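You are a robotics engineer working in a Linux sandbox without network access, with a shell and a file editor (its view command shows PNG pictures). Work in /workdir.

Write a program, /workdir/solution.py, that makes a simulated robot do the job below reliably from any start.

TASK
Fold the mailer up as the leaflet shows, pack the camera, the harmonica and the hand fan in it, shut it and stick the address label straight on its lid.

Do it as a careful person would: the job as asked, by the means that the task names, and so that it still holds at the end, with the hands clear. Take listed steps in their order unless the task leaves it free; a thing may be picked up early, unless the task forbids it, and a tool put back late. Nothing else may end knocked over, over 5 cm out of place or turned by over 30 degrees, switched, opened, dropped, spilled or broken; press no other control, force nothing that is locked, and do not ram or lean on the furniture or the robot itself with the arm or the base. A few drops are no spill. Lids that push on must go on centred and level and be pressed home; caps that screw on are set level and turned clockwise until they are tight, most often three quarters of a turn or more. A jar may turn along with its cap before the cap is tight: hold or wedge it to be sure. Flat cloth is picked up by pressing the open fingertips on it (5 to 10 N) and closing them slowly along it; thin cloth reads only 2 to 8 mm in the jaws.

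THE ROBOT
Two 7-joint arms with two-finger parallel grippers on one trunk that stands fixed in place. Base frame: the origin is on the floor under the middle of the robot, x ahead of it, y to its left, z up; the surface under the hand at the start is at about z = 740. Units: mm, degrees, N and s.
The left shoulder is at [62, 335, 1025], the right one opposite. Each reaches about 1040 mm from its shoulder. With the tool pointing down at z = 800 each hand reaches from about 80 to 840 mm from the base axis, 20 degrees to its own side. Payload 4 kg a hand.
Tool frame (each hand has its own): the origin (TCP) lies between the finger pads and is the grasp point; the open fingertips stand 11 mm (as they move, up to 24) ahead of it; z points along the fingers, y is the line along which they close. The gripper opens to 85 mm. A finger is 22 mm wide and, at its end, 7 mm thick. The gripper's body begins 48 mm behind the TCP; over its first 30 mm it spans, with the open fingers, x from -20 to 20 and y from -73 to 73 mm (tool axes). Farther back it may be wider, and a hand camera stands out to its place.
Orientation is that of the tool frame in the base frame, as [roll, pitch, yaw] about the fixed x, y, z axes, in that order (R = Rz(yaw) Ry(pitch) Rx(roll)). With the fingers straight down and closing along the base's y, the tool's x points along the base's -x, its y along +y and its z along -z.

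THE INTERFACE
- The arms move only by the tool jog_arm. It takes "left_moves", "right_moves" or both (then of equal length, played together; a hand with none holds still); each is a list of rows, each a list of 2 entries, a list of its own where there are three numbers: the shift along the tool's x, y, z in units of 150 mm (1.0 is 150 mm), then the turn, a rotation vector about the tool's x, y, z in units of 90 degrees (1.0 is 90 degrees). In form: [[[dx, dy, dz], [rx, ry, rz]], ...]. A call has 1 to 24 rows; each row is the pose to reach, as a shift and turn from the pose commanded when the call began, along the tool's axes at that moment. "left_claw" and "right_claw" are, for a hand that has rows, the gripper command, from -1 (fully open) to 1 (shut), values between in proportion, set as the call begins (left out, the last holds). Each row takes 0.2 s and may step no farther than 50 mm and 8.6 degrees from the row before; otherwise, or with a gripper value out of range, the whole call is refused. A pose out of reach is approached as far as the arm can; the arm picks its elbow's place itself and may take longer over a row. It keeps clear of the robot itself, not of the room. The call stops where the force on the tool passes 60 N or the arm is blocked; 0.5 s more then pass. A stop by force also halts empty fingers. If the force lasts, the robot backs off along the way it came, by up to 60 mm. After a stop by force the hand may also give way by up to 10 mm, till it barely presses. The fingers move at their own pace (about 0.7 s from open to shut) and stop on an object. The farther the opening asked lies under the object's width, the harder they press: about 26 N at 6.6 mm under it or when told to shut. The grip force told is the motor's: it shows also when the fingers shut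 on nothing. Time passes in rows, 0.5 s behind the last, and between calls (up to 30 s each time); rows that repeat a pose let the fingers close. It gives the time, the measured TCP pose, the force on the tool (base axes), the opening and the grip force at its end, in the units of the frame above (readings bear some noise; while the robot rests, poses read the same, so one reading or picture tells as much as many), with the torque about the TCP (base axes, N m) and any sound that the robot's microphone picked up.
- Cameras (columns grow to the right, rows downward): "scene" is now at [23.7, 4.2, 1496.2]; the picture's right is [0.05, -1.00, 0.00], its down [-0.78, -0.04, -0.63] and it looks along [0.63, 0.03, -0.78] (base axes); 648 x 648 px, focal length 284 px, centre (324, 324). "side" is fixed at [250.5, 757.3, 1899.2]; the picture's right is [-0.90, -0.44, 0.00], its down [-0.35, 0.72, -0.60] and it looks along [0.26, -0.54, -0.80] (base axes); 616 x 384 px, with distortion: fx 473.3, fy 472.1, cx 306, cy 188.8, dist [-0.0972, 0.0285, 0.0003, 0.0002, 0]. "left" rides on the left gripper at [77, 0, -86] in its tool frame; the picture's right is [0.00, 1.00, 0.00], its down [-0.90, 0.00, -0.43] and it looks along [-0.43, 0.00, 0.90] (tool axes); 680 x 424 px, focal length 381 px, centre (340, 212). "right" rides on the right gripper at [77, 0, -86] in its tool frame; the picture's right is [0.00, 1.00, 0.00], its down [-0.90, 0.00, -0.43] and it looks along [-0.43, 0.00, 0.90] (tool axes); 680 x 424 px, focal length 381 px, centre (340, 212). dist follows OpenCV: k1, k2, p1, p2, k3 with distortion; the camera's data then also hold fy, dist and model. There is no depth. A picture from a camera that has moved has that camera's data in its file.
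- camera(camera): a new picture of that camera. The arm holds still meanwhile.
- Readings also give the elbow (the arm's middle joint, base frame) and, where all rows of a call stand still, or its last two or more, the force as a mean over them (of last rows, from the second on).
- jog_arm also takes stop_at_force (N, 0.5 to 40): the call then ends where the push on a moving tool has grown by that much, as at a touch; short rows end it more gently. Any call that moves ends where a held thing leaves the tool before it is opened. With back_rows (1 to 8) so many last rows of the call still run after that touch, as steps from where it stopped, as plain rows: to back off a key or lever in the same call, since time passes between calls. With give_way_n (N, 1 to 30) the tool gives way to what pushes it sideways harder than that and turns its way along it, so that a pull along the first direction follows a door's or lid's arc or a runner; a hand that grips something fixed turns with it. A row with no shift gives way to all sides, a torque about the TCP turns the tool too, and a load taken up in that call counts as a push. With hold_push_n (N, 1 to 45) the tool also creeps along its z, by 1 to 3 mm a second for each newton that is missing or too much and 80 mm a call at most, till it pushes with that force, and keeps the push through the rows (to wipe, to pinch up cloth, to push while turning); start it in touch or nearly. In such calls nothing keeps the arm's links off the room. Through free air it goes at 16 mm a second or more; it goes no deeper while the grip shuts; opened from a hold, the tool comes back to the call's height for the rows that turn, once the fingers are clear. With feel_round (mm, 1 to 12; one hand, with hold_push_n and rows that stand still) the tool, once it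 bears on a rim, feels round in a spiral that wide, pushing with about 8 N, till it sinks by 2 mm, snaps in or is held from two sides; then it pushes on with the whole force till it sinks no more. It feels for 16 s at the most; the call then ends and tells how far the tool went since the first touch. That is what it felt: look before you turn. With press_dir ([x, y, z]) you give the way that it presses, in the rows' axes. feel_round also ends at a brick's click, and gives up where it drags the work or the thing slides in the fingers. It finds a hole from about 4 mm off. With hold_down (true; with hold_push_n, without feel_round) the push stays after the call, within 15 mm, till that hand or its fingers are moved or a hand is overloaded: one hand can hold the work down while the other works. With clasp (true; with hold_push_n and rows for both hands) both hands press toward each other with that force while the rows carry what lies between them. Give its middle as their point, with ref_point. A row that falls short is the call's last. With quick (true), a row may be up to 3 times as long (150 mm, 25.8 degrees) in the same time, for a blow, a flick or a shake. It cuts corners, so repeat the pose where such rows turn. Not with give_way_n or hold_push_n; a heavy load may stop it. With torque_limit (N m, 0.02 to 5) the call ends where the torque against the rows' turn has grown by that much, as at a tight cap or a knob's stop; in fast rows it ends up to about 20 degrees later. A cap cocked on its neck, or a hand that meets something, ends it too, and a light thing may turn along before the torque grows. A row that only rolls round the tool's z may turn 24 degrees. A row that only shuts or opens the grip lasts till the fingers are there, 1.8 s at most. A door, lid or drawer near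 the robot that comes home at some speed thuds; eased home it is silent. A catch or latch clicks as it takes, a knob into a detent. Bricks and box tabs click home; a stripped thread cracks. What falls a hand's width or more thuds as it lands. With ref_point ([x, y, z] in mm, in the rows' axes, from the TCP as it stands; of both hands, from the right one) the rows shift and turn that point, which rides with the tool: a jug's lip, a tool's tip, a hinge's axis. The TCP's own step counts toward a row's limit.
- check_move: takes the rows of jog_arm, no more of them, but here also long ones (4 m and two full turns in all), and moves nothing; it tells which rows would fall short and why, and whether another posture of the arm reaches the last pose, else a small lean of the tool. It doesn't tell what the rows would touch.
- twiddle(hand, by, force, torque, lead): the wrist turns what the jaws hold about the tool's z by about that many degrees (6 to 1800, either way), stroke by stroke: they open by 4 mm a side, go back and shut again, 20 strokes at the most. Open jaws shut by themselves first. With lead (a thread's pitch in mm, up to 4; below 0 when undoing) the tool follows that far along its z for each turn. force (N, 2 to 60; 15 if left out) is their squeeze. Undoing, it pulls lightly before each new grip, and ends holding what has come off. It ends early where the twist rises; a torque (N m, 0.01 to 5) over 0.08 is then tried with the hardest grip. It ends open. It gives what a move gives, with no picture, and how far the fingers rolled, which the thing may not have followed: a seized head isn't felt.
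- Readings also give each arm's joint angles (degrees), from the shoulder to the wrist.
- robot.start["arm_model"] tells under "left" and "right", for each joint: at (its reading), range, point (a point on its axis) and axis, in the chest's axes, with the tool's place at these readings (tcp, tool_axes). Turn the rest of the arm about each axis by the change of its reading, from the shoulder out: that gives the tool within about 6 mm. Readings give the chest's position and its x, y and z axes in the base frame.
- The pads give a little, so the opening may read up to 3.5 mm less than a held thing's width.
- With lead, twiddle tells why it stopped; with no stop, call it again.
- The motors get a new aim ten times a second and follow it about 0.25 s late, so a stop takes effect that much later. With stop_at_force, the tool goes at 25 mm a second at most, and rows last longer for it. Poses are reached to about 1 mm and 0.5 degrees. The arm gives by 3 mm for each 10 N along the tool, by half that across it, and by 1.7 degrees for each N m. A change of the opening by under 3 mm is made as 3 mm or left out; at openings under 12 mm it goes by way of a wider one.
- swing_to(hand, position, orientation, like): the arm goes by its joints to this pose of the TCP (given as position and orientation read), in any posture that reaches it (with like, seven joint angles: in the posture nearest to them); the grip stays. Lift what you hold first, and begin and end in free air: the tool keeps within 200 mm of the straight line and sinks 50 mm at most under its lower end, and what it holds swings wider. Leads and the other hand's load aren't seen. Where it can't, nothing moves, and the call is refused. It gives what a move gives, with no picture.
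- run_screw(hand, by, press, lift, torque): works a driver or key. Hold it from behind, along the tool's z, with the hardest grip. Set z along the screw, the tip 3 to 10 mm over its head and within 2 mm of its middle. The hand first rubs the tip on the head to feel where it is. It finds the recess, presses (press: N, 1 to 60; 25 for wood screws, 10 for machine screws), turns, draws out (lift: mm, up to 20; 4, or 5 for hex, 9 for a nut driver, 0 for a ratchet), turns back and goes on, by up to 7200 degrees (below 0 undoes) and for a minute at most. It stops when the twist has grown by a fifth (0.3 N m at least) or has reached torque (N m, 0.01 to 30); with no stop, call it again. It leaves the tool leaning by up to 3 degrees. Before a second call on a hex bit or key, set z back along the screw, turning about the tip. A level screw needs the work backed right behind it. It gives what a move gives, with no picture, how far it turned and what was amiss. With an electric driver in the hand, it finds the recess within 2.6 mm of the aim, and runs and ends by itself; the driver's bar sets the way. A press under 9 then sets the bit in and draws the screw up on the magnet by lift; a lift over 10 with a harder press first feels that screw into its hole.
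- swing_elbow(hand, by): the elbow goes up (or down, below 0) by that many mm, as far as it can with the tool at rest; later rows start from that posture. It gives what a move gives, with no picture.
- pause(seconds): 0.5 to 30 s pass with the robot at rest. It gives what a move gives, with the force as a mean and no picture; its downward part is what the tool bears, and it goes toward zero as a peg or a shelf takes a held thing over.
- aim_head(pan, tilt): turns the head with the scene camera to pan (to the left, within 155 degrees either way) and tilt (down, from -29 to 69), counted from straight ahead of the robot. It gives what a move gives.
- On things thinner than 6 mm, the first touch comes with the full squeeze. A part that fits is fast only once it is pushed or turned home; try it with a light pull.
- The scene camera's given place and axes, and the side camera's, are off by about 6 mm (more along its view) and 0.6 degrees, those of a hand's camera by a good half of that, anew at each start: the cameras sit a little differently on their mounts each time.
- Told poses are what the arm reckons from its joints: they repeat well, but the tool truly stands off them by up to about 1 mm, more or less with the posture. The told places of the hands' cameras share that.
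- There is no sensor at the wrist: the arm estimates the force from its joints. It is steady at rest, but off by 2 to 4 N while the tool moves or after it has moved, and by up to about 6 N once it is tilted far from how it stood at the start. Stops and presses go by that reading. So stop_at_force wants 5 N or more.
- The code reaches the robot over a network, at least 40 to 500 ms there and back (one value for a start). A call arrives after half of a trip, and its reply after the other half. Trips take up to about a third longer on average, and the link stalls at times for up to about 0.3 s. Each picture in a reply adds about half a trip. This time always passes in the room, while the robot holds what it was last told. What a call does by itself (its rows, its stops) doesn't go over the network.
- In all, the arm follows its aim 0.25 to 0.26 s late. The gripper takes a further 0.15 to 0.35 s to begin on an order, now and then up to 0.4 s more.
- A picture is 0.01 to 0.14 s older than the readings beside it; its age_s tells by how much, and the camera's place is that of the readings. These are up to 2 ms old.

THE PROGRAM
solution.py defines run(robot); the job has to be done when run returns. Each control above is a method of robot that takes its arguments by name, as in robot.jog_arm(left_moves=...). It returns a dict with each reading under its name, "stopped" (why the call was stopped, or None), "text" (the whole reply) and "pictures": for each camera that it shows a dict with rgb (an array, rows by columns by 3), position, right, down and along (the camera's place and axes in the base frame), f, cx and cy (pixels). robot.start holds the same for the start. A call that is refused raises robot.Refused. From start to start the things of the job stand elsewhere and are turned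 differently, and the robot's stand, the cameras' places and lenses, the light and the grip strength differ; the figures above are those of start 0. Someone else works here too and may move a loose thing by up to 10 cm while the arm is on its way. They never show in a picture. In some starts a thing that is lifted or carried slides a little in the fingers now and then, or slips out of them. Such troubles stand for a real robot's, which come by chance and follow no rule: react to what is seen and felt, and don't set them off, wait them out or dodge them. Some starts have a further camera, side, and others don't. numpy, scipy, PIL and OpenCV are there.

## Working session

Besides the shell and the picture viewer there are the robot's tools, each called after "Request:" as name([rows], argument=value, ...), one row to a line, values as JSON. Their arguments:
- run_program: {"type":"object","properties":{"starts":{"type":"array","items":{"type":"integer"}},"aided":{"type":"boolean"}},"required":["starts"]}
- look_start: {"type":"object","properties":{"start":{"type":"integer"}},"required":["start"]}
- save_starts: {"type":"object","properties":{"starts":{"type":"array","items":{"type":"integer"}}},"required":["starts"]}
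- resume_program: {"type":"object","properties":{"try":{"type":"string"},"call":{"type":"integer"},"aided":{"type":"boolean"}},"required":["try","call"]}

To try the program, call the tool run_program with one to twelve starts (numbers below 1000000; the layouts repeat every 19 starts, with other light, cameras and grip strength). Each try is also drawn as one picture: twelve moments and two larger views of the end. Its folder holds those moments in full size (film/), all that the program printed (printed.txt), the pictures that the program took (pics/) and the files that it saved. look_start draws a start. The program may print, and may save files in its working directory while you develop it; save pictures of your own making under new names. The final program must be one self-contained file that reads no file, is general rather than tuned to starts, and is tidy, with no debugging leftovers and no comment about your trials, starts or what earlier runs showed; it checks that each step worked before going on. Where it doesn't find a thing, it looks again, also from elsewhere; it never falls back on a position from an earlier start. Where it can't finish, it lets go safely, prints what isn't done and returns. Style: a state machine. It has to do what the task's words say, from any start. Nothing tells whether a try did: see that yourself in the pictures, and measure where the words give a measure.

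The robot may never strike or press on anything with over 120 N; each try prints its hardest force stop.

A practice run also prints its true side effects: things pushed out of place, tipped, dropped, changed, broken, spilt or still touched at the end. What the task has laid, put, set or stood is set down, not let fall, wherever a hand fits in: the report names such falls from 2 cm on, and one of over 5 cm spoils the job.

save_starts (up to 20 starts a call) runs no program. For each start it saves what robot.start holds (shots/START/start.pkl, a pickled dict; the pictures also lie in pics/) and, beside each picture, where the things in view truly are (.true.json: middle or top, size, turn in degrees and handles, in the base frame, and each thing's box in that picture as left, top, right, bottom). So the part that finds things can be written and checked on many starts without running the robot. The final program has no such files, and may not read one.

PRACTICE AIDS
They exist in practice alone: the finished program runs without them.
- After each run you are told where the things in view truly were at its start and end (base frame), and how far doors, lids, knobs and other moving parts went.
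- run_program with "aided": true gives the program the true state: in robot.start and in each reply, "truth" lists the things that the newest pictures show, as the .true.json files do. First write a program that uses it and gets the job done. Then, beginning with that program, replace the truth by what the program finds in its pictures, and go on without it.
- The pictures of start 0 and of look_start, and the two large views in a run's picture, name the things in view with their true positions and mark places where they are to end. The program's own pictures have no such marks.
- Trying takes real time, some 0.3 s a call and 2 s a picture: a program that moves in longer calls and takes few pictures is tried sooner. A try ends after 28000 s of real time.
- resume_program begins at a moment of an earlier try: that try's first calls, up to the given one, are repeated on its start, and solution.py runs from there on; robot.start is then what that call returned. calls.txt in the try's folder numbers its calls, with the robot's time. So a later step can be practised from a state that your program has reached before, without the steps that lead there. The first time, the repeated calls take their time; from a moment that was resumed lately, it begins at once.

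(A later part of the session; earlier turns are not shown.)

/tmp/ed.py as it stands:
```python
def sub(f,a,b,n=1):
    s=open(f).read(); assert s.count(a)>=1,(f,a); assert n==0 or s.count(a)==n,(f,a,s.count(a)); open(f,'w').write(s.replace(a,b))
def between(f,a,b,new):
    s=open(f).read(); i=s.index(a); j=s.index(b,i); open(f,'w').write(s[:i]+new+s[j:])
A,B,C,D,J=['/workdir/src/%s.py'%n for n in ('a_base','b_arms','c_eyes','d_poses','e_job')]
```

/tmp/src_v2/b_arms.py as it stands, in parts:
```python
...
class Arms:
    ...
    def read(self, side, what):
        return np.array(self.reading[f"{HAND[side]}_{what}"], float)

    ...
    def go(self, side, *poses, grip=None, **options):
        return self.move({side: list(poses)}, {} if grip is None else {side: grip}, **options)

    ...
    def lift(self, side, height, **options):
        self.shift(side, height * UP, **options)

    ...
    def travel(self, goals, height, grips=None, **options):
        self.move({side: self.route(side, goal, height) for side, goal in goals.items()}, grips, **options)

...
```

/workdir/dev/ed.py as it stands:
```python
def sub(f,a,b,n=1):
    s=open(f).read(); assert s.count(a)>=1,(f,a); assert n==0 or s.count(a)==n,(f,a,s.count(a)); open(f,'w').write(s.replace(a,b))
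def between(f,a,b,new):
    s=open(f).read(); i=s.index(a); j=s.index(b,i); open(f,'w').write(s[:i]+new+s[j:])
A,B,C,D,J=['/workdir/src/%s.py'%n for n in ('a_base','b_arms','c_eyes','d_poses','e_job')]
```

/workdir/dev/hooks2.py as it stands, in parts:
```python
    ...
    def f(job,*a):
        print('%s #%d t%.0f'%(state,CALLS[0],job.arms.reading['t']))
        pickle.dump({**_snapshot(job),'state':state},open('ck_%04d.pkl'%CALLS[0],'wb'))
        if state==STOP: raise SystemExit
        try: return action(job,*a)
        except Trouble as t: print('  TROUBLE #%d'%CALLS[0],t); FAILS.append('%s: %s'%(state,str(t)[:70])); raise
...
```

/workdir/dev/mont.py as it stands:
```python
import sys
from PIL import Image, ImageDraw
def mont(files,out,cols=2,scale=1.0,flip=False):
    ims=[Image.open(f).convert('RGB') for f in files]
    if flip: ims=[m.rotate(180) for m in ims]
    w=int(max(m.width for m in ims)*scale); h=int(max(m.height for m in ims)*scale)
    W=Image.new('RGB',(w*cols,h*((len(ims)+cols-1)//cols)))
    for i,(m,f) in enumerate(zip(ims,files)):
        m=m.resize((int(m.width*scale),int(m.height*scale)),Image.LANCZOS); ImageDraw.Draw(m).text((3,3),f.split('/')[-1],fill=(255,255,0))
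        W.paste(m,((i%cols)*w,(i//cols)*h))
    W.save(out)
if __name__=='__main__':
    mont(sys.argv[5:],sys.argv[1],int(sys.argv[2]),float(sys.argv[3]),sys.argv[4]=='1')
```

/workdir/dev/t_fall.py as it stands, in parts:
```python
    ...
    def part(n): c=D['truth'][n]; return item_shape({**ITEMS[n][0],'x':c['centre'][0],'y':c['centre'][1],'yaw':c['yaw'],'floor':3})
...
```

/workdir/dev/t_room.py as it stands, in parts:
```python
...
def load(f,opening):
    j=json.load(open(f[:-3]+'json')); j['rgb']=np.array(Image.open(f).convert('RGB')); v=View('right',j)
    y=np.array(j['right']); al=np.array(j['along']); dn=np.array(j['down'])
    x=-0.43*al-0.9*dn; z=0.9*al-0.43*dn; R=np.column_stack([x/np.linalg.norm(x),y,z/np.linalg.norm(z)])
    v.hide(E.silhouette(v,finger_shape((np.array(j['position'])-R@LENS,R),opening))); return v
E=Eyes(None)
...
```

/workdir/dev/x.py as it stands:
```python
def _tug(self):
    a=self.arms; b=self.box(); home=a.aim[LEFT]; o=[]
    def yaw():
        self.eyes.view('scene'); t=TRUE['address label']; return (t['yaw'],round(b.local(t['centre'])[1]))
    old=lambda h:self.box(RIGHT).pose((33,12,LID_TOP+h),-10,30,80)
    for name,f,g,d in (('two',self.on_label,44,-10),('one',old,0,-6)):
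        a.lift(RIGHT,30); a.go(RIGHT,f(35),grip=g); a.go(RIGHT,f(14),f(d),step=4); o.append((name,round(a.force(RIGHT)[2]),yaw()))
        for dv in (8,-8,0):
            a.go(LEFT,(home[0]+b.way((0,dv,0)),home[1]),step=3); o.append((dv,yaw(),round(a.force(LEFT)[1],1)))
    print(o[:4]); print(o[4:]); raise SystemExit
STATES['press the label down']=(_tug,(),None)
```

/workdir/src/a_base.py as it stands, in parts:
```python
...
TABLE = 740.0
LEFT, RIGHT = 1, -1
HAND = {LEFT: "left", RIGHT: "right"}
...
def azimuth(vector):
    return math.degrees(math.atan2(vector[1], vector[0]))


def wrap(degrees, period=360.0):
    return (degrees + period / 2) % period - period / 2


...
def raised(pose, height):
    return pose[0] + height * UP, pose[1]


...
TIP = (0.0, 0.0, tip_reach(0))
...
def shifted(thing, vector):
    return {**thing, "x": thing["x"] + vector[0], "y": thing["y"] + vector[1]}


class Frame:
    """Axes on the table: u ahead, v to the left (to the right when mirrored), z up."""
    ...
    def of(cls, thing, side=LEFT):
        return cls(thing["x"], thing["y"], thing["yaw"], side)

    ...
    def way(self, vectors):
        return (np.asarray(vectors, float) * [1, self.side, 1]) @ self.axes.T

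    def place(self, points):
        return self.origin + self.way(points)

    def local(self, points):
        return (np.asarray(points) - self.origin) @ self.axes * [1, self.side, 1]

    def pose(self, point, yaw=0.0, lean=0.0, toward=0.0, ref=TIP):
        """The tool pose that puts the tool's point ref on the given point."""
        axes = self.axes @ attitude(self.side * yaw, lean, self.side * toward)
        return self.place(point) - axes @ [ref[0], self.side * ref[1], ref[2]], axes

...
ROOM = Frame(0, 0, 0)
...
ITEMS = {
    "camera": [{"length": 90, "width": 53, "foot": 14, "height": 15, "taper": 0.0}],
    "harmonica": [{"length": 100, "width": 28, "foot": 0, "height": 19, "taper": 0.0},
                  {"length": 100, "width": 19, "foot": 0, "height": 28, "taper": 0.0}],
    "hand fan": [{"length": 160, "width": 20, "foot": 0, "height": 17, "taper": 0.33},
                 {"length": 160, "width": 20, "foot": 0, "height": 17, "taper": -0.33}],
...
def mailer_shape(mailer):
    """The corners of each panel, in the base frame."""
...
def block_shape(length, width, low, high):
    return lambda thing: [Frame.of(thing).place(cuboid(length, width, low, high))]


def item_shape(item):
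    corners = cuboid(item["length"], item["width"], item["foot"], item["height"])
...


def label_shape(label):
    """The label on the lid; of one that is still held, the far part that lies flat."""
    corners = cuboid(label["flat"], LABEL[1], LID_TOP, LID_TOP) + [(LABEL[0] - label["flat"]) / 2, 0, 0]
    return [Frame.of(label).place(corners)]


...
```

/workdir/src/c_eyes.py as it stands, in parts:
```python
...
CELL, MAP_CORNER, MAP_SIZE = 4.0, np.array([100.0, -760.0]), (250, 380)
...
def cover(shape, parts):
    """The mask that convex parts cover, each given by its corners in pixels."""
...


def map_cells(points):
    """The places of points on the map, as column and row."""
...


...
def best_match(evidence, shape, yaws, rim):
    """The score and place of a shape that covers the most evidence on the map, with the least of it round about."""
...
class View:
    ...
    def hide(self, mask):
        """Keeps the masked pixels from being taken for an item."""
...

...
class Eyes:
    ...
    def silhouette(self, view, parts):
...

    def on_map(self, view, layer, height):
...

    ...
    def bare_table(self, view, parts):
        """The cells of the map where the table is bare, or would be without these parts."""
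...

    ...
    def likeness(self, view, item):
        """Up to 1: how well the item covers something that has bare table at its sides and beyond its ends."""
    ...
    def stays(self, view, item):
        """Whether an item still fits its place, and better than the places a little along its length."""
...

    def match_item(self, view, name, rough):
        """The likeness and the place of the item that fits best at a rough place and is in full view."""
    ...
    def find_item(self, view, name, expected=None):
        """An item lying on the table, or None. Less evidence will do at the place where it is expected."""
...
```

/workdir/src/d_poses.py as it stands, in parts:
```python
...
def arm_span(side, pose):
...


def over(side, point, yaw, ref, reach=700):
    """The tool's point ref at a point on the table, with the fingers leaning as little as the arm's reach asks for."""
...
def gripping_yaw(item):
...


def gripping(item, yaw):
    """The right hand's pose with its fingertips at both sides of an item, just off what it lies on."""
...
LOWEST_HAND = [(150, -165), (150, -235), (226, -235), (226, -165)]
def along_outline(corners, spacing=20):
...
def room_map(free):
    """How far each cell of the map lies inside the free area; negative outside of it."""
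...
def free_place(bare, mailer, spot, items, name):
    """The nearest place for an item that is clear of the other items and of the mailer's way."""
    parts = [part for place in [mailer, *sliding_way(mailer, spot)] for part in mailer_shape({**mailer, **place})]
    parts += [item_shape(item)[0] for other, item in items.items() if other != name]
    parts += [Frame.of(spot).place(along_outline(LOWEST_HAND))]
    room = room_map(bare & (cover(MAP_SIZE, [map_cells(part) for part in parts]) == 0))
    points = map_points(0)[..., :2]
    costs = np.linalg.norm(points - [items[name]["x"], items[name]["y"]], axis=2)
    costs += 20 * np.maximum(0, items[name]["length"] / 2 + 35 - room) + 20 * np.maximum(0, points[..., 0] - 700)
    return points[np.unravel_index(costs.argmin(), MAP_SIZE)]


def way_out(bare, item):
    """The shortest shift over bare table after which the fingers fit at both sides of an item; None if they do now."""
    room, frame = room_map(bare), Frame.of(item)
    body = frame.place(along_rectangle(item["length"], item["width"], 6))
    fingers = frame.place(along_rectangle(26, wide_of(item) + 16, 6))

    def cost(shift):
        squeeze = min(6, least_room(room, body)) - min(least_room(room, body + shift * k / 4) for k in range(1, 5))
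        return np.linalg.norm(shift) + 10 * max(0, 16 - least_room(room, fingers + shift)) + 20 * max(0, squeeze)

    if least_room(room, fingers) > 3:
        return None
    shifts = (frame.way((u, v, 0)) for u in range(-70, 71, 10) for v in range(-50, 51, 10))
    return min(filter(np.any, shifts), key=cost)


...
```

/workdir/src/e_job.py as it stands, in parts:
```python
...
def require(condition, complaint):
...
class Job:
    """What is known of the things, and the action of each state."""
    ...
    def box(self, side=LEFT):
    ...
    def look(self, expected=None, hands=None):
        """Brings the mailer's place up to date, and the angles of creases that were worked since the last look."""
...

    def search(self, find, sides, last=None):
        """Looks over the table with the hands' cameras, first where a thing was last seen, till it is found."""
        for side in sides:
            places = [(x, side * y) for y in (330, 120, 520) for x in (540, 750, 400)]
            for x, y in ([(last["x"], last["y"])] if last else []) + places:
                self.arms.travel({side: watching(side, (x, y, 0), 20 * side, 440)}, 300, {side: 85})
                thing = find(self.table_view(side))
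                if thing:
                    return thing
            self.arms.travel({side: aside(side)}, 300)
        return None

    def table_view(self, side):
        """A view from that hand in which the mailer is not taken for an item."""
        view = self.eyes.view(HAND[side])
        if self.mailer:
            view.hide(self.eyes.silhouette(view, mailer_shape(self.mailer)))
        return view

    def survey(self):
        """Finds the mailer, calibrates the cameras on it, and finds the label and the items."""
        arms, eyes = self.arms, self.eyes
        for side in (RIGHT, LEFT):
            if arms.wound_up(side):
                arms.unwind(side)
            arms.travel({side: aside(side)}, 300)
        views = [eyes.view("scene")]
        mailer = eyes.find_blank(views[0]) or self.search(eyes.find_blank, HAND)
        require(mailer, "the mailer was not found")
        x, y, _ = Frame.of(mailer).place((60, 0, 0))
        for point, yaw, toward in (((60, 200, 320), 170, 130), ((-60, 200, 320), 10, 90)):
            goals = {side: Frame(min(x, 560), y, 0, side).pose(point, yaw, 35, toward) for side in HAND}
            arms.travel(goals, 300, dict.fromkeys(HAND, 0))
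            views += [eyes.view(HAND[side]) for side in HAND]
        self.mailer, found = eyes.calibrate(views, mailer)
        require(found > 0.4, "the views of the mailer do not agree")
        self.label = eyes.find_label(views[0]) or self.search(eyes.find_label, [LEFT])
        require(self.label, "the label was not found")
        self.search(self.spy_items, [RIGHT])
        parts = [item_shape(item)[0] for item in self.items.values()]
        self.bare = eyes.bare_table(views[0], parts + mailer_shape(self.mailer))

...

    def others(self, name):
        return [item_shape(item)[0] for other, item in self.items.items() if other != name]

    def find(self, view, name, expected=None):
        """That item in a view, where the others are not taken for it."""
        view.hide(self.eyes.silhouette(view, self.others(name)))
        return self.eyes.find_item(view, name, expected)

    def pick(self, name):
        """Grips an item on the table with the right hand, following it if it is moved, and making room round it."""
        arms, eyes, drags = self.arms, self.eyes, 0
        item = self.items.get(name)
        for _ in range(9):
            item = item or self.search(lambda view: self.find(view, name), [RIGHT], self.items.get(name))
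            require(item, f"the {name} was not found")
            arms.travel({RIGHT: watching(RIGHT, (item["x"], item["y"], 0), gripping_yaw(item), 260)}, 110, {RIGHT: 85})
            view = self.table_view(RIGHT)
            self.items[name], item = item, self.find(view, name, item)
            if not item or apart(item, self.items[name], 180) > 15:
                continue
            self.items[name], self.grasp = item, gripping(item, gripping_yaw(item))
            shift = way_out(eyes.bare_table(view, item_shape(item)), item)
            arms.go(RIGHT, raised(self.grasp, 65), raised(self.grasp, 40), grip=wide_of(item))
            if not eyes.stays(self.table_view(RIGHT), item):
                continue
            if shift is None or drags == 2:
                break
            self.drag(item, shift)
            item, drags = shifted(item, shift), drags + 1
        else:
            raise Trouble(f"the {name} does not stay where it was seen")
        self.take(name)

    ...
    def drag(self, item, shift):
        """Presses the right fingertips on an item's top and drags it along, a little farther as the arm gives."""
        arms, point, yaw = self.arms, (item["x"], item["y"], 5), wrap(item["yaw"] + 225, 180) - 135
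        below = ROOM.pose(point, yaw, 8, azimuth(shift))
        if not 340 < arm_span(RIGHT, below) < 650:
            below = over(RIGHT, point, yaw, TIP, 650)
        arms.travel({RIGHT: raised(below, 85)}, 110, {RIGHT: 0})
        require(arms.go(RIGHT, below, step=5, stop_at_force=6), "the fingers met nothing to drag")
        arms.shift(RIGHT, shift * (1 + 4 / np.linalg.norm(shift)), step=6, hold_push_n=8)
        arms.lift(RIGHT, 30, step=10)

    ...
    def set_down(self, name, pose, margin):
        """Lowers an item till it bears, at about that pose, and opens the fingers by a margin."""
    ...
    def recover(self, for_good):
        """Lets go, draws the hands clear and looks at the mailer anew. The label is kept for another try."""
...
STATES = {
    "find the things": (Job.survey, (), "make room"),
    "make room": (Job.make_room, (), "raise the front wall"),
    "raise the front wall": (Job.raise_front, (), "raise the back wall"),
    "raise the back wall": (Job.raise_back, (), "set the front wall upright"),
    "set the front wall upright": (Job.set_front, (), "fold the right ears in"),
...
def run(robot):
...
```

View /workdir/v/a.png

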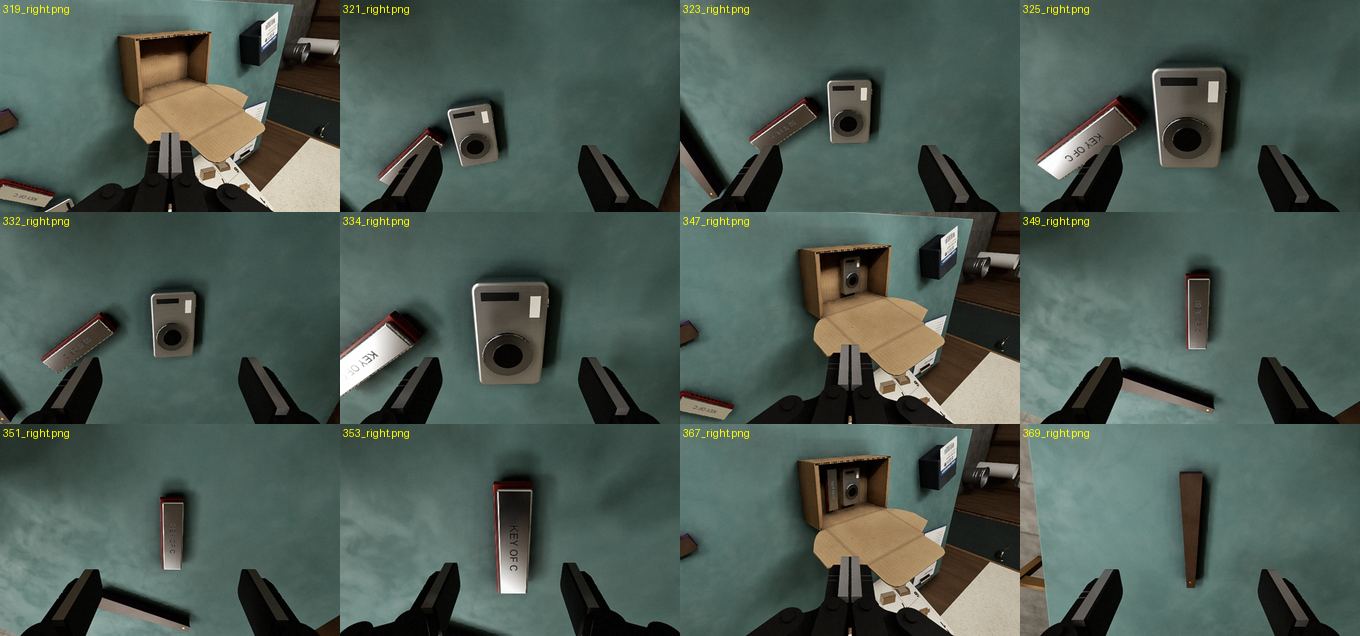

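```bash
cd /workdir; cat > /tmp/e.py <<'E'
exec(open('/workdir/dev/ed.py').read())
sub(D,'''def way_out(bare, item):
    """The shortest shift over bare table after which the fingers fit at both sides of an item; None if they do now."""
    room, frame = room_map(bare), Frame.of(item)
''','''def way_out(bare, mailer, item):
    """The shortest shift over bare table after which the hand fits round an item; None if it does now."""
    standing = [map_cells(part) for part in mailer_shape(mailer) if part[:, 2].max() > TABLE + 40]
    room, frame = np.minimum(room_map(bare), room_map(cover(MAP_SIZE, standing) == 0) - 40), Frame.of(item)
''')
sub(J,'way_out(eyes.bare_table(view, item_shape(item)), item)','way_out(eyes.bare_table(view, item_shape(item)), self.mailer, item)')
E
python3 /tmp/e.py; cat > dev/crowd.py <<'E'
_drag=Job.drag
def _d(self,item,shift):
    print('    drag',round(item['x']),round(item['y']),round(item['yaw']),'by',np.round(shift[:2])); _drag(self,item,shift)
Job.drag=_d
def _put(self,name,x,y,yaw):
    item,arms=self.items[name],self.arms
    new={**item,'x':x,'y':y,'yaw':item['yaw']+wrap(yaw-item['yaw'],180)}
    goal=gripping(new,gripping_yaw(new))
    arms.lift(RIGHT,40,carrying=True); arms.travel({RIGHT:raised(goal,30)},50,carrying=True)
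    self.grasp=goal; self.set_down(name,goal,8); arms.lift(RIGHT,80); self.items[name]=new
def _stress(self,name):
    for mover,other,gap,turned in CROWD:
      try:
        old=dict(self.items[mover]); self.pick(mover); me=self.items[mover]
        if other=='box': f=Frame(*self.box().place((-10,0,0))[:2],self.mailer['yaw']); half=106; s=-1
        else: o=self.items[other]; f=Frame.of(o); half=o['width']/2+(3 if o['taper'] else 0); s=np.sign(f.local([540,-330,740])[1])
        mine=me['width']/2 if not turned else me['length']/2
        first=half+mine+(90 if other=='box' else 26)
        _put(self,mover,*f.place((0,s*first,0))[:2],f.yaw+turned)
        shift=f.way((0,s*(half+mine+gap-first),0)); _drag(self,self.items[mover],shift)
        self.items[mover]=shifted(shifted(self.items[mover],shift),f.way((30,s*50,0))); self.look()
        print('  laid',mover,'by',other,'#%d'%CALLS[0])
        for k in range(3):
            try: self.pick(mover); print('  OK #%d'%CALLS[0]); break
            except Trouble as t: print('  trouble #%d'%CALLS[0],str(t)[:60]); self.recover(False)
        else: raise SystemExit
        _put(self,mover,old['x'],old['y'],old['yaw'])
      except Trouble as t: print('  setup trouble #%d'%CALLS[0],str(t)[:60]); self.recover(False)
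    raise SystemExit
STATES['pack the camera']=(_stress,('camera',),None)
E
cp dev/crowd.py dev/x.py; echo 'CROWD=[("harmonica","hand fan",7,0),("hand fan","camera",7,0),("camera","harmonica",7,0),("camera","hand fan",6,90),("harmonica","box",20,0),("camera","box",15,90),("hand fan","box",25,0)]' >> dev/x.py; python3 dev/b.py 125_start1017 "pack the camera" x=x
```

```text
resume 125_start1017 call 247 pack the camera
```

Request:
resume_program(try="125_start1017", call=247, aided=true)

```text
start 1017: the program ran to its end; ended at 727 s after 164 calls; force stops 0; side effects: none; picture: runs/127_start1017/film.png
truly, at the start (base frame, mm): mailer middle [477.0, 24.0, 741.0], turned -111.0 degrees; camera middle [802.0, -273.0, 750.0], turned -94.0 degrees; mailer inside top [481.0, 23.0, 743.0], turned -111.0 degrees; harmonica middle [650.0, -218.0, 749.0], turned -143.0 degrees; hand fan middle [525.0, -373.0, 748.0], turned 104.0 degrees; address label middle [414.0, 405.0, 815.0], turned -68.0 degrees; mailer left outer wall middle [525.0, 154.0, 741.0], turned to 0.0 degrees (shut 90.0, open 0.0); mailer left wall top middle [539.0, 189.0, 741.0], turned to 0.0 degrees (shut 90.0, open 0.0); mailer left inner wall middle [552.0, 224.0, 741.0], turned to 0.0 degrees (shut 90.0, open 0.0); mailer left front ear middle [431.0, 179.0, 741.0], turned to -0.0 degrees (shut 90.0, open 0.0); mailer left back ear middle [613.0, 111.0, 741.0], turned to 0.0 degrees (shut 90.0, open 0.0); mailer front wall middle [385.0, 59.0, 741.0], turned to 0.0 degrees (shut 90.0, open 0.0); mailer right inner wall middle [402.0, -175.0, 741.0], turned to 0.0 degrees (shut 90.0, open 0.0); mailer back wall middle [569.0, -10.0, 741.0], turned to -0.0 degrees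 (shut 90.0, open 0.0); mailer right wall top middle [415.0, -140.0, 741.0], turned to 0.0 degrees (shut 90.0, open 0.0); mailer left lid wing middle [702.0, 66.0, 741.0], turned to 0.0 degrees (shut 90.0, open 0.0)
truly, at the end (base frame, mm): mailer middle [462.0, 8.0, 741.0], turned -90.0 degrees; camera middle [802.0, -273.0, 750.0], turned -94.0 degrees; mailer inside top [466.0, 8.0, 743.0], turned -90.0 degrees; harmonica middle [557.0, -365.0, 749.0], turned -76.0 degrees; hand fan middle [525.0, -373.0, 748.0], turned 104.0 degrees; address label middle [414.0, 405.0, 815.0], turned -68.0 degrees; mailer right lid wing middle [540.0, -110.0, 872.0], turned to 5.0 degrees (shut 90.0, open 0.0); mailer left lid wing middle [541.0, 126.0, 872.0], turned to 0.8 degrees (shut 90.0, open 0.0); mailer tuck flap middle [564.0, 8.0, 962.0], turned to -0.9 degrees (shut 90.0, open 0.0); mailer left wall top middle [462.0, 108.0, 811.0], turned to 89.2 degrees (shut 90.0, open 0.0); mailer right wall top middle [462.0, -92.0, 810.0], turned to 93.2 degrees (shut 90.0, open 0.0); mailer left outer wall middle [462.0, 111.0, 776.0], turned to 89.6 degrees (shut 90.0, open 0.0); mailer right outer wall middle [462.0, -96.0, 776.0], turned to 89.6 degrees (shut 90.0, open 0.0); mailer right front ear middle [427.0, -92.0, 775.0], turned to 89.7 degrees (shut 90.0, open 0.0); mailer left front ear middle [427.0, 108.0, 775.0], turned to 89.6 degrees (shut 90.0, open 0.0); mailer left inner wall middle [462.0, 104.0, 777.0], turned to 90.2 degrees (shut 90.0, open 0.0)
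truly, parts that move: mailer left outer wall turns from 90 (shut) to 0 (open) degrees: 0 at the start, 0 to 90.4 on the way, 89.6 at the end; mailer left wall top turns from 90 (shut) to 0 (open) degrees: 0 at the start, -1.3 to 98.5 on the way, 89.2 at the end; mailer left inner wall turns from 90 (shut) to 0 (open) degrees: 0 at the start, 0 to 106.2 on the way, 90.2 at the end; mailer left front ear turns from 90 (shut) to 0 (open) degrees: -0 at the start, -77.8 to 167.6 on the way, 89.6 at the end; mailer left back ear turns from 90 (shut) to 0 (open) degrees: 0 at the start, -2.5 to 90 on the way, 89.6 at the end; mailer front wall turns from 90 (shut) to 0 (open) degrees: 0 at the start, 0 to 161.1 on the way, 90.2 at the end; mailer right inner wall turns from 90 (shut) to 0 (open) degrees: 0 at the start, -0.2 to 101.8 on the way, 86.2 at the end; mailer back wall turns from 90 (shut) to 0 (open) degrees: -0 at the start, -0 to 89.6 on the way, 89.3 at the end
  trouble #399 the harmonica does not stay where it was seen
  #411 [462 9 0.2] err -0 1 0 lid=-14 Rwing=5 Rtop=90(93)
FAILS []
```

```bash
cd /workdir; grep -v '^  #' runs/127*/out.txt
```

```text
pack the camera #247 t514
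  laid harmonica by hand fan #268
  trouble #303 the harmonica does not stay where it was seen
  trouble #351 the harmonica does not stay where it was seen
  trouble #399 the harmonica does not stay where it was seen
```

```bash
cd /workdir; P=runs/127_start1017/pics; python3 dev/mont.py v/a.png 4 0.5 0 $(ls $P/*_right.png | tail -n +27 | head -60 | awk -F/ '$4+0>300' | head -16)
```

```text
(no output)
```

View /workdir/v/a.png

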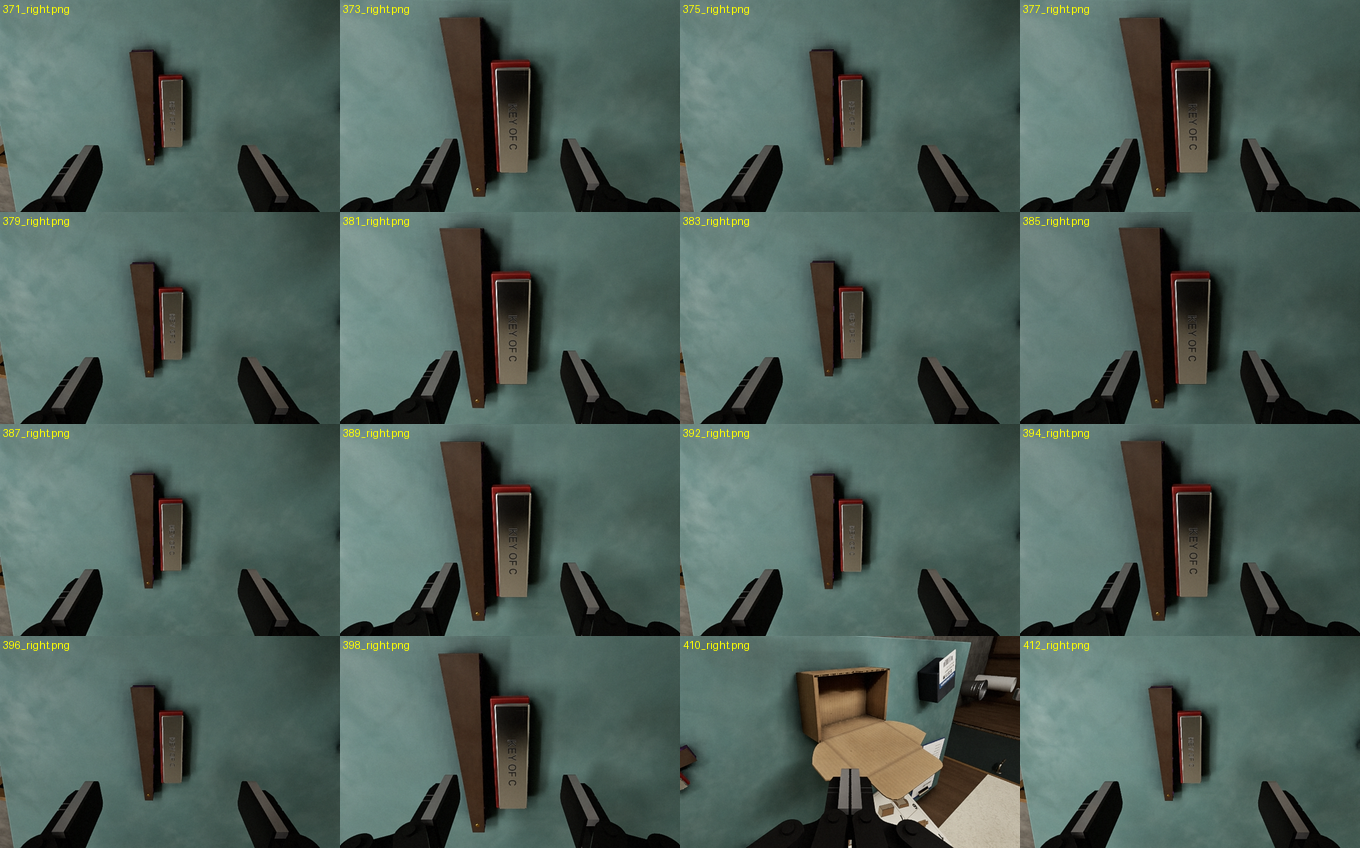

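```bash
cd /workdir; cat > /tmp/e.py <<'E'
exec(open('/workdir/dev/ed.py').read())
between(J,'''    def others(self, name):''','''    def pick(''','')
between(J,'''    def table_view(''','''    def survey(''','''    def others(self, name):
        return [item_shape(item)[0] for other, item in self.items.items() if other != name]

    def table_view(self, side, name):
        """A view from that hand in which the mailer and the other known items are not taken for that item."""
        view = self.eyes.view(HAND[side])
        view.hide(self.eyes.silhouette(view, self.others(name) + (mailer_shape(self.mailer) if self.mailer else [])))
        return view

''')
sub(J,'def search(self, find, sides, last=None):','def search(self, find, sides, last=None, name=None):')
sub(J,'find(self.table_view(side))','find(self.table_view(side, name))')
sub(J,'self.search(lambda view: self.find(view, name), [RIGHT], self.items.get(name))','self.search(lambda view: eyes.find_item(view, name), [RIGHT], self.items.get(name), name)')
sub(J,'''            view = self.table_view(RIGHT)
            self.items[name], item = item, self.find(view, name, item)''','''            view = self.table_view(RIGHT, name)
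            self.items[name], item = item, eyes.find_item(view, name, item)''')
sub(J,'eyes.stays(self.table_view(RIGHT), item)','eyes.stays(self.table_view(RIGHT, name), item)')
sub(J,'''        parts = [item_shape(item)[0] for item in self.items.values()]
        self.bare = eyes.bare_table(views[0], parts + mailer_shape(self.mailer))''','''        self.bare = eyes.bare_table(views[0], self.others(None) + mailer_shape(self.mailer))''')
sub(D,'''    parts += [item_shape(item)[0] for other, item in items.items() if other != name]''','''    parts += [item_shape(item)[0] for other, item in items.items() if other != name]''')
E
python3 /tmp/e.py; python3 dev/b.py 125_start1017 "pack the camera" x=x
```

```text
resume 125_start1017 call 247 pack the camera
```

Request:
resume_program(try="125_start1017", call=247, aided=true)

```text
start 1017: the program ran to its end; ended at 1088 s after 319 calls; force stops 0; side effects: camera was let fall 2 cm into its place; picture: runs/128_start1017/film.png
truly, at the start (base frame, mm): mailer middle [477.0, 24.0, 741.0], turned -111.0 degrees; camera middle [802.0, -273.0, 750.0], turned -94.0 degrees; mailer inside top [481.0, 23.0, 743.0], turned -111.0 degrees; harmonica middle [650.0, -218.0, 749.0], turned -143.0 degrees; hand fan middle [525.0, -373.0, 748.0], turned 104.0 degrees; address label middle [414.0, 405.0, 815.0], turned -68.0 degrees; mailer left outer wall middle [525.0, 154.0, 741.0], turned to 0.0 degrees (shut 90.0, open 0.0); mailer left wall top middle [539.0, 189.0, 741.0], turned to 0.0 degrees (shut 90.0, open 0.0); mailer left inner wall middle [552.0, 224.0, 741.0], turned to 0.0 degrees (shut 90.0, open 0.0); mailer left front ear middle [431.0, 179.0, 741.0], turned to -0.0 degrees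 (shut 90.0, open 0.0); mailer left back ear middle [613.0, 111.0, 741.0], turned to 0.0 degrees (shut 90.0, open 0.0); mailer front wall middle [385.0, 59.0, 741.0], turned to 0.0 degrees (shut 90.0, open 0.0); mailer right inner wall middle [402.0, -175.0, 741.0], turned to 0.0 degrees (shut 90.0, open 0.0); mailer back wall middle [569.0, -10.0, 741.0], turned to -0.0 degrees (shut 90.0, open 0.0); mailer right wall top middle [415.0, -140.0, 741.0], turned to 0.0 degrees (shut 90.0, open 0.0); mailer left lid wing middle [702.0, 66.0, 741.0], turned to 0.0 degrees (shut 90.0, open 0.0)
truly, at the end (base frame, mm): mailer middle [462.0, 8.0, 741.0], turned -90.0 degrees; camera middle [665.0, -274.0, 761.0], turned -113.0 degrees; mailer inside top [466.0, 8.0, 743.0], turned -90.0 degrees; harmonica middle [593.0, -329.0, 749.0], turned -141.0 degrees; hand fan middle [525.0, -371.0, 748.0], turned 104.0 degrees; address label middle [414.0, 405.0, 815.0], turned -68.0 degrees; mailer left lid wing middle [541.0, 126.0, 872.0], turned to 0.8 degrees (shut 90.0, open 0.0); mailer right lid wing middle [540.0, -110.0, 872.0], turned to 5.0 degrees (shut 90.0, open 0.0); mailer left wall top middle [462.0, 108.0, 811.0], turned to 89.2 degrees (shut 90.0, open 0.0); mailer tuck flap middle [564.0, 8.0, 962.0], turned to -0.9 degrees (shut 90.0, open 0.0); mailer right wall top middle [462.0, -92.0, 810.0], turned to 93.2 degrees (shut 90.0, open 0.0); mailer right back ear middle [498.0, -92.0, 775.0], turned to 89.6 degrees (shut 90.0, open 0.0); mailer right outer wall middle [462.0, -96.0, 776.0], turned to 89.6 degrees (shut 90.0, open 0.0); mailer right inner wall middle [462.0, -89.0, 776.0], turned to 86.2 degrees (shut 90.0, open 0.0); mailer left outer wall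 middle [462.0, 111.0, 776.0], turned to 89.6 degrees (shut 90.0, open 0.0); mailer left inner wall middle [462.0, 104.0, 777.0], turned to 90.2 degrees (shut 90.0, open 0.0)
truly, parts that move: mailer left outer wall turns from 90 (shut) to 0 (open) degrees: 0 at the start, 0 to 89.6 on the way, 89.6 at the end; mailer left wall top turns from 90 (shut) to 0 (open) degrees: 0 at the start, 0 to 89.2 on the way, 89.2 at the end; mailer left inner wall turns from 90 (shut) to 0 (open) degrees: 0 at the start, 0 to 90.2 on the way, 90.2 at the end; mailer left front ear turns from 90 (shut) to 0 (open) degrees: -0 at the start, -0 to -0 on the way, -0 at the end; mailer left back ear turns from 90 (shut) to 0 (open) degrees: 0 at the start, 0 to 89.6 on the way, 89.6 at the end; mailer front wall turns from 90 (shut) to 0 (open) degrees: 0 at the start, 0 to 90.2 on the way, 90.2 at the end; mailer right inner wall turns from 90 (shut) to 0 (open) degrees: 0 at the start, 0 to 86.2 on the way, 86.2 at the end; mailer back wall turns from 90 (shut) to 0 (open) degrees: -0 at the start, -0 to 89.3 on the way, 89.3 at the end
    drag 445 -175 -3 by [ -1. -20.]
  OK #560
FAILS []
```

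```bash
cd /workdir; grep -v '^  #' runs/128*/out.txt
```

```text
pack the camera #247 t514
  laid harmonica by hand fan #268
    drag 556 -365 -77 by [39.  9.]
  OK #284
  laid hand fan by camera #311
    drag 761 -271 81 by [-40.   6.]
  trouble #325 a hand could not reach its pose
    drag 754 -270 77 by [-15. -68.]
  OK #353
  setup trouble #367 stopped in row 7 (right hand): the held thing left the tool;
  setup trouble #404 the camera was not found
  setup trouble #451 the harmonica was not found
  setup trouble #487 the camera was not found
    drag 525 -372 106 by [-38. -11.]
  laid hand fan by box #532
    drag 449 -163 -7 by [ -4. -30.]
    drag 445 -175 -3 by [ -1. -20.]
  OK #560
```

```bash
cd /workdir; python3 dev/lg.py 128 318 326 "hand fan" | cut -c1-260; python3 dev/lg.py 128 360 370 "camera,harmonica" | cut -c1-200; python3 - <<'E'
import json,glob,numpy as np,subprocess
L=[json.loads(l) for l in open(glob.glob('/workdir/runs/128*')[0]+'/log.jsonl')]
C=[e for e in L if e['control']=='camera' and e['camera']=='right']
F=sorted(glob.glob('/workdir/runs/128*/pics/*_right.png'))[-len(C):]
sel=[f for e,f in zip(C,F) if 311<e['n']<324 or 378<e['n']<396]
print([e['n'] for e in C if 311<e['n']<324 or 378<e['n']<396])
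subprocess.run(['python3','/workdir/dev/mont.py','/workdir/v/a.png','4','0.5','0',*sel])
E
```

```text
318 jog R(299 -281 43) w58.0 f(-2 1 0) M(0 -1 1 -0) hand fan(300 -280 8 81) 
320 jog R(299 -280 85) w0.0 f(-2 -1 -0) M(0 -1 1 -0) hand fan(300 -280 8 81) 
321 jog R(299 -281 18) w0.0 f(-1 -0 4) M(0 -1 1 -0) hand fan(300 -280 8 81) stopped in row 15 (right hand): the force on the tool changed by as much as was asked; the commanded pose now lies on the row's line, as far along as the tool got
322 jog R(258 -273 6) w0.0 f(0 -1 2) M(0 -1 1 -0) hand fan(288 -278 9 83) 
323 jog R(257 -274 10) w0.0 f(-0 -1 1) M(0 -1 1 -0) hand fan(288 -278 9 83) 
324 jog R(256 -273 12) w0.0 f(-1 -1 -1) M(0 -1 1 -0) hand fan(288 -278 9 83) 
325 jog M(0 -1 1 -0) hand fan(288 -278 9 83) 
326 jog L(-26 261 354) w0.0 f(-0 -1 -3) M(0 -1 1 -0) hand fan(288 -278 9 83) 
360 jog R(320 -251 136) w85.1 f(-1 -1 0) M(0 -1 1 -0) camera(341 -283 10 -95) harmonica(184 -335 9 -143) 
362 jog R(340 -284 55) w85.1 f(-1 -2 1) M(0 -1 1 -0) camera(341 -283 10 -95) harmonica(184 -335 9 -143) 
364 jog R(339 -284 15) w85.1 f(0 -1 1) M(0 -1 1 -0) camera(341 -283 10 -95) harmonica(184 -335 9 -143) 
365 jog R(340 -284 6) w54.7 f(-1 -1 1) M(0 -1 1 -0) camera(340 -283 10 -96) harmonica(184 -335 9 -143) 
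366 jog R(340 -284 44) w54.7 f(-1 -1 -2) M(0 -1 1 -0) camera(340 -283 48 -96) harmonica(184 -335 9 -143) 
367 jog R(162 -283 36) w0.0 f(-1 0 2) M(0 -1 1 -0) camera(195 -278 21 -119) harmonica(130 -339 9 -141) stopped in row 7 (right hand): the held thing left the tool; the commanded pose is now the measur
368 jog L(-24 260 353) w0.0 f(-2 -2 -1) M(0 -1 1 -0) camera(195 -277 21 -119) harmonica(130 -339 9 -141) 
369 jog R(163 -282 36) w30.1 f(0 -0 2) M(0 -1 1 -0) camera(203 -284 21 -113) harmonica(130 -339 9 -141) 
370 jog R(162 -283 105) w30.1 f(-1 -2 1) M(0 -1 1 -0) camera(203 -284 21 -113) harmonica(130 -339 9 -141) 
[313, 315, 317, 319, 380, 382, 385, 387, 389, 391, 393, 395]
```

View /workdir/v/a.png

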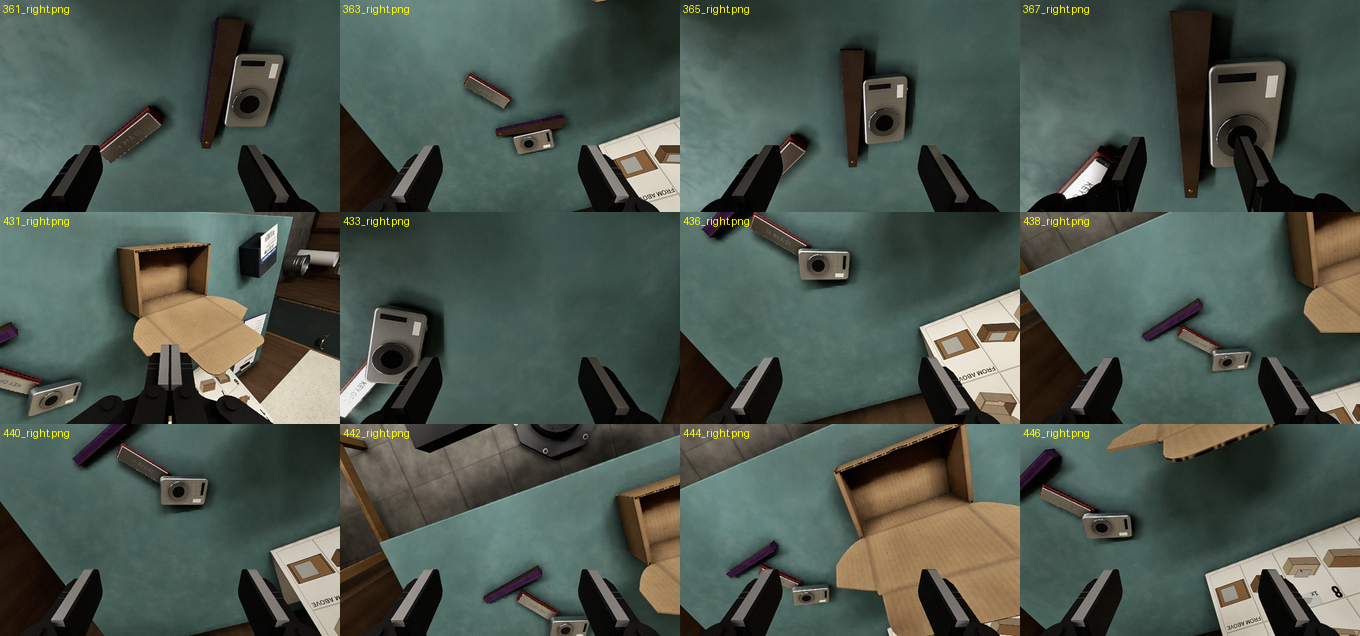

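```bash
cd /workdir; cat > /tmp/t3.py <<'E'
import sys; sys.argv=['x','zzz']
exec(open('/workdir/dev/t_room.py').read())
import pickle
def scores(v,name):
    length, width, foot, height, _ = ITEMS[name][0].values()
    evidence = np.nan_to_num(E.on_map(v, 2 * v.other - 1, (foot + height) / 2)); M=[]
    for _ in range(4):
        score, rough = best_match(evidence, block_shape(length + 6, width + 6, 0, 0), range(-90, 90, 6), 14)
        if score < 0.3: break
        lk,it=E.match_item(v, name, rough)
        if it: M.append((lk,score,it))
        evidence *= 1 - cover(MAP_SIZE, [map_cells(block_shape(length + 20, width + 20, 0, 0)(rough)[0])])
    return M
d=glob.glob('/workdir/runs/128*')[0]
L=[json.loads(l) for l in open(d+'/log.jsonl')]
C=[e for e in L if e['control']=='camera' and e['camera']=='right']
F=sorted(glob.glob(d+'/pics/*_right.png'))[-len(C):]
c=pickle.load(open(sorted(glob.glob(d+'/ck*'))[0],'rb')); E.mounts=c['mounts']; T={}
for e,f in zip(C,F):
    T.update({t['name']:t for t in e['truth'] if t['name'] in ITEMS})
    if not 381<e['n']<420: continue
    v=load(f,85); v.hide(E.silhouette(v,mailer_shape(c['job']['mailer']))); o=[]
    for n in ITEMS:
        for lk,sc,it in scores(v,n):
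            near=min(T,key=lambda k:math.dist(T[k]['centre'][:2],(it['x'],it['y']))); dd=math.dist(T[near]['centre'][:2],(it['x'],it['y']))
            if lk>.35: o.append('%s %.2f/%.2f%s'%(n[:4],lk,sc,'' if near==n and dd<15 else ' FALSE(%s %d)'%(near[:4],dd)))
    print(e['n'],' | '.join(o))
E
python3 /tmp/t3.py
```

```text
382 came 0.67/0.53
385 came 0.88/0.73 | harm 0.39/0.55 FALSE(came 18)
387 came 0.79/0.68 | harm 0.57/0.79 | harm 0.76/0.56 FALSE(came 11) | harm 0.35/0.52 FALSE(hand 29) | hand 0.80/0.75
389 came 0.91/0.72 | harm 0.42/0.64 | harm 0.49/0.53 FALSE(came 7)
391 harm 0.54/0.82 | harm 0.36/0.56 FALSE(hand 29) | hand 0.80/0.79
393 came 0.75/0.70 | harm 0.76/0.56 FALSE(came 14) | harm 0.38/0.44 FALSE(hand 30) | hand 0.71/0.57
395 came 0.70/0.72 | harm 0.41/0.72 | harm 0.45/0.61 FALSE(came 16)
397 harm 0.55/0.64
399 came 0.74/0.61 | harm 0.44/0.73 | harm 0.62/0.49 FALSE(came 21) | hand 0.82/0.82
401 came 0.87/0.71
403 hand 0.77/0.75
416 harm 0.39/0.44 FALSE(came 911)
418 came 0.86/0.80 | harm 0.45/0.51 FALSE(came 9) | hand 0.50/0.51
```

```bash
cd /workdir; cat > /tmp/e.py <<'E'
exec(open('/workdir/dev/ed.py').read())
between(J,'''    def others(self, name):''','''    def survey(''','''    def table_view(self, side, name):
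        """A view from that hand in which the mailer and the other items are not taken for that item."""
        eyes, view = self.eyes, self.eyes.view(HAND[side])
        if self.mailer:
            view.hide(eyes.silhouette(view, mailer_shape(self.mailer)))
        unmoved = {other: item for other, item in self.items.items() if eyes.likeness(view, item) > 0.4}
        view.hide(eyes.silhouette(view, item_shapes(unmoved, but=name)))
        return view

''')
sub(A,'''def label_shape(''','''def item_shapes(items, but=None):
    return [item_shape(item)[0] for name, item in items.items() if name != but]


def label_shape(''')
sub(J,'self.others(None)','item_shapes(self.items)')
sub(J,'self.others(name))','item_shapes(self.items, name))')
sub(D,'''    parts += [item_shape(item)[0] for other, item in items.items() if other != name]
    parts += [Frame.of(spot).place(along_outline(LOWEST_HAND))]
''','''    parts += [*item_shapes(items, but=name), Frame.of(spot).place(along_outline(LOWEST_HAND))]
''')
between(J,'''        arms, point, yaw = self.arms, (item["x"]''','''        arms.lift(RIGHT, 30, step=10)''','''        arms, x, y, yaw = self.arms, item["x"], item["y"], wrap(item["yaw"] + 225, 180) - 135
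        below = ROOM.pose((x, y, 5), yaw, 8, azimuth(shift))
        if not 340 < arm_span(RIGHT, below) < 650:
            below = over(RIGHT, (x, y, 24), yaw, (0, 0, TIP[2] - 22), 650)
        arms.travel({RIGHT: raised(below, 85)}, 110, {RIGHT: 0})
        require(arms.go(RIGHT, below, step=5, stop_at_force=6), "the fingers met nothing to drag")
        with suppress(OutOfReach):
            arms.shift(RIGHT, shift * (1 + 4 / np.linalg.norm(shift)), step=6, hold_push_n=8)
''')
E
python3 /tmp/e.py; awk 'length>120{print FILENAME": "FNR}' src/*.py; sed -i 's/arms.lift(RIGHT,40,carrying=True); arms.travel({RIGHT:raised(goal,30)},50,carrying=True)/arms.lift(RIGHT,50,carrying=True); arms.travel({RIGHT:raised(goal,40)},70,carrying=True)/' dev/crowd.py; cp dev/crowd.py dev/x.py; echo 'CROWD=[("hand fan","camera",7,0),("camera","harmonica",7,0),("camera","hand fan",6,90),("harmonica","box",20,0),("camera","box",15,90),("harmonica","camera",6,90),("harmonica","hand fan",7,0)]' >> dev/x.py; python3 dev/b.py 125_start1017 "pack the camera" x=x
```

```text
resume 125_start1017 call 247 pack the camera
```

Request:
resume_program(try="125_start1017", call=247, aided=true)

```text
start 1017: the program ran to its end; ended at 1485 s after 528 calls; force stops 0; side effects: left camera is still touched; left camera was dropped, not set down; camera was let fall 24 cm into its place; picture: runs/129_start1017/film.png
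truly, at the start (base frame, mm): mailer middle [477.0, 24.0, 741.0], turned -111.0 degrees; camera middle [802.0, -273.0, 750.0], turned -94.0 degrees; mailer inside top [481.0, 23.0, 743.0], turned -111.0 degrees; harmonica middle [650.0, -218.0, 749.0], turned -143.0 degrees; hand fan middle [525.0, -373.0, 748.0], turned 104.0 degrees; address label middle [414.0, 405.0, 815.0], turned -68.0 degrees; mailer left outer wall middle [525.0, 154.0, 741.0], turned to 0.0 degrees (shut 90.0, open 0.0); mailer left wall top middle [539.0, 189.0, 741.0], turned to 0.0 degrees (shut 90.0, open 0.0); mailer left inner wall middle [552.0, 224.0, 741.0], turned to 0.0 degrees (shut 90.0, open 0.0); mailer left front ear middle [431.0, 179.0, 741.0], turned to -0.0 degrees (shut 90.0, open 0.0); mailer left back ear middle [613.0, 111.0, 741.0], turned to 0.0 degrees (shut 90.0, open 0.0); mailer front wall middle [385.0, 59.0, 741.0], turned to 0.0 degrees (shut 90.0, open 0.0); mailer right inner wall middle [402.0, -175.0, 741.0], turned to 0.0 degrees (shut 90.0, open 0.0); mailer back wall middle [569.0, -10.0, 741.0], turned to -0.0 degrees (shut 90.0, open 0.0); mailer right wall top middle [415.0, -140.0, 741.0], turned to 0.0 degrees (shut 90.0, open 0.0); mailer left lid wing middle [702.0, 66.0, 741.0], turned to 0.0 degrees (shut 90.0, open 0.0)
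truly, at the end (base frame, mm): mailer middle [469.0, 15.0, 742.0], turned -93.0 degrees; camera middle [443.0, -206.0, 1048.0], turned -180.0 degrees; mailer inside top [473.0, 15.0, 743.0], turned -93.0 degrees; harmonica middle [649.0, -324.0, 749.0], turned -142.0 degrees; hand fan middle [526.0, -372.0, 749.0], turned 104.0 degrees; address label middle [414.0, 405.0, 815.0], turned -68.0 degrees; mailer right lid wing middle [540.0, -107.0, 873.0], turned to 4.8 degrees (shut 90.0, open 0.0); mailer left lid wing middle [554.0, 128.0, 872.0], turned to 0.8 degrees (shut 90.0, open 0.0); mailer tuck flap middle [570.0, 9.0, 962.0], turned to -0.9 degrees (shut 90.0, open 0.0); mailer right wall top middle [464.0, -85.0, 810.0], turned to 94.9 degrees (shut 90.0, open 0.0); mailer left wall top middle [475.0, 115.0, 811.0], turned to 89.2 degrees (shut 90.0, open 0.0); mailer right outer wall middle [463.0, -88.0, 776.0], turned to 89.7 degrees (shut 90.0, open 0.0); mailer lid middle [548.0, 11.0, 871.0], turned to -12.4 degrees (shut 90.0, open 0.0); mailer left outer wall middle [475.0, 118.0, 776.0], turned to 89.6 degrees (shut 90.0, open 0.0); mailer right inner wall middle [464.0, -82.0, 776.0], turned to 85.5 degrees (shut 90.0, open 0.0); mailer left inner wall middle [474.0, 111.0, 777.0], turned to 90.2 degrees (shut 90.0, open 0.0)
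truly, parts that move: mailer left outer wall turns from 90 (shut) to 0 (open) degrees: 0 at the start, 0 to 89.6 on the way, 89.6 at the end; mailer left wall top turns from 90 (shut) to 0 (open) degrees: 0 at the start, 0 to 89.2 on the way, 89.2 at the end; mailer left inner wall turns from 90 (shut) to 0 (open) degrees: 0 at the start, 0 to 90.2 on the way, 90.2 at the end; mailer left front ear turns from 90 (shut) to 0 (open) degrees: -0 at the start, -0 to -0 on the way, -0 at the end; mailer left back ear turns from 90 (shut) to 0 (open) degrees: 0 at the start, 0 to 89.6 on the way, 89.6 at the end; mailer front wall turns from 90 (shut) to 0 (open) degrees: 0 at the start, 0 to 90.2 on the way, 90.2 at the end; mailer right inner wall turns from 90 (shut) to 0 (open) degrees: 0 at the start, 0 to 86.3 on the way, 85.5 at the end; mailer back wall turns from 90 (shut) to 0 (open) degrees: -0 at the start, -0 to 89.3 on the way, 89.3 at the end
  #775 [469 16 -3.0] err -0 1 0 lid=-13 Rwing=5 Rtop=90(95) Rinner=90(86)
Stopped because the camera does not go all the way down. Not done: pack the camera, pack the harmonica, pack the hand fan, fold th
FAILS ['pack the camera: the camera does not go all the way down', 'pack the camera: the camera does not go all the way down', 'pack the camera: the camera does not go all the way down', 'pack the camera: the camera does not go all the way down']
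```

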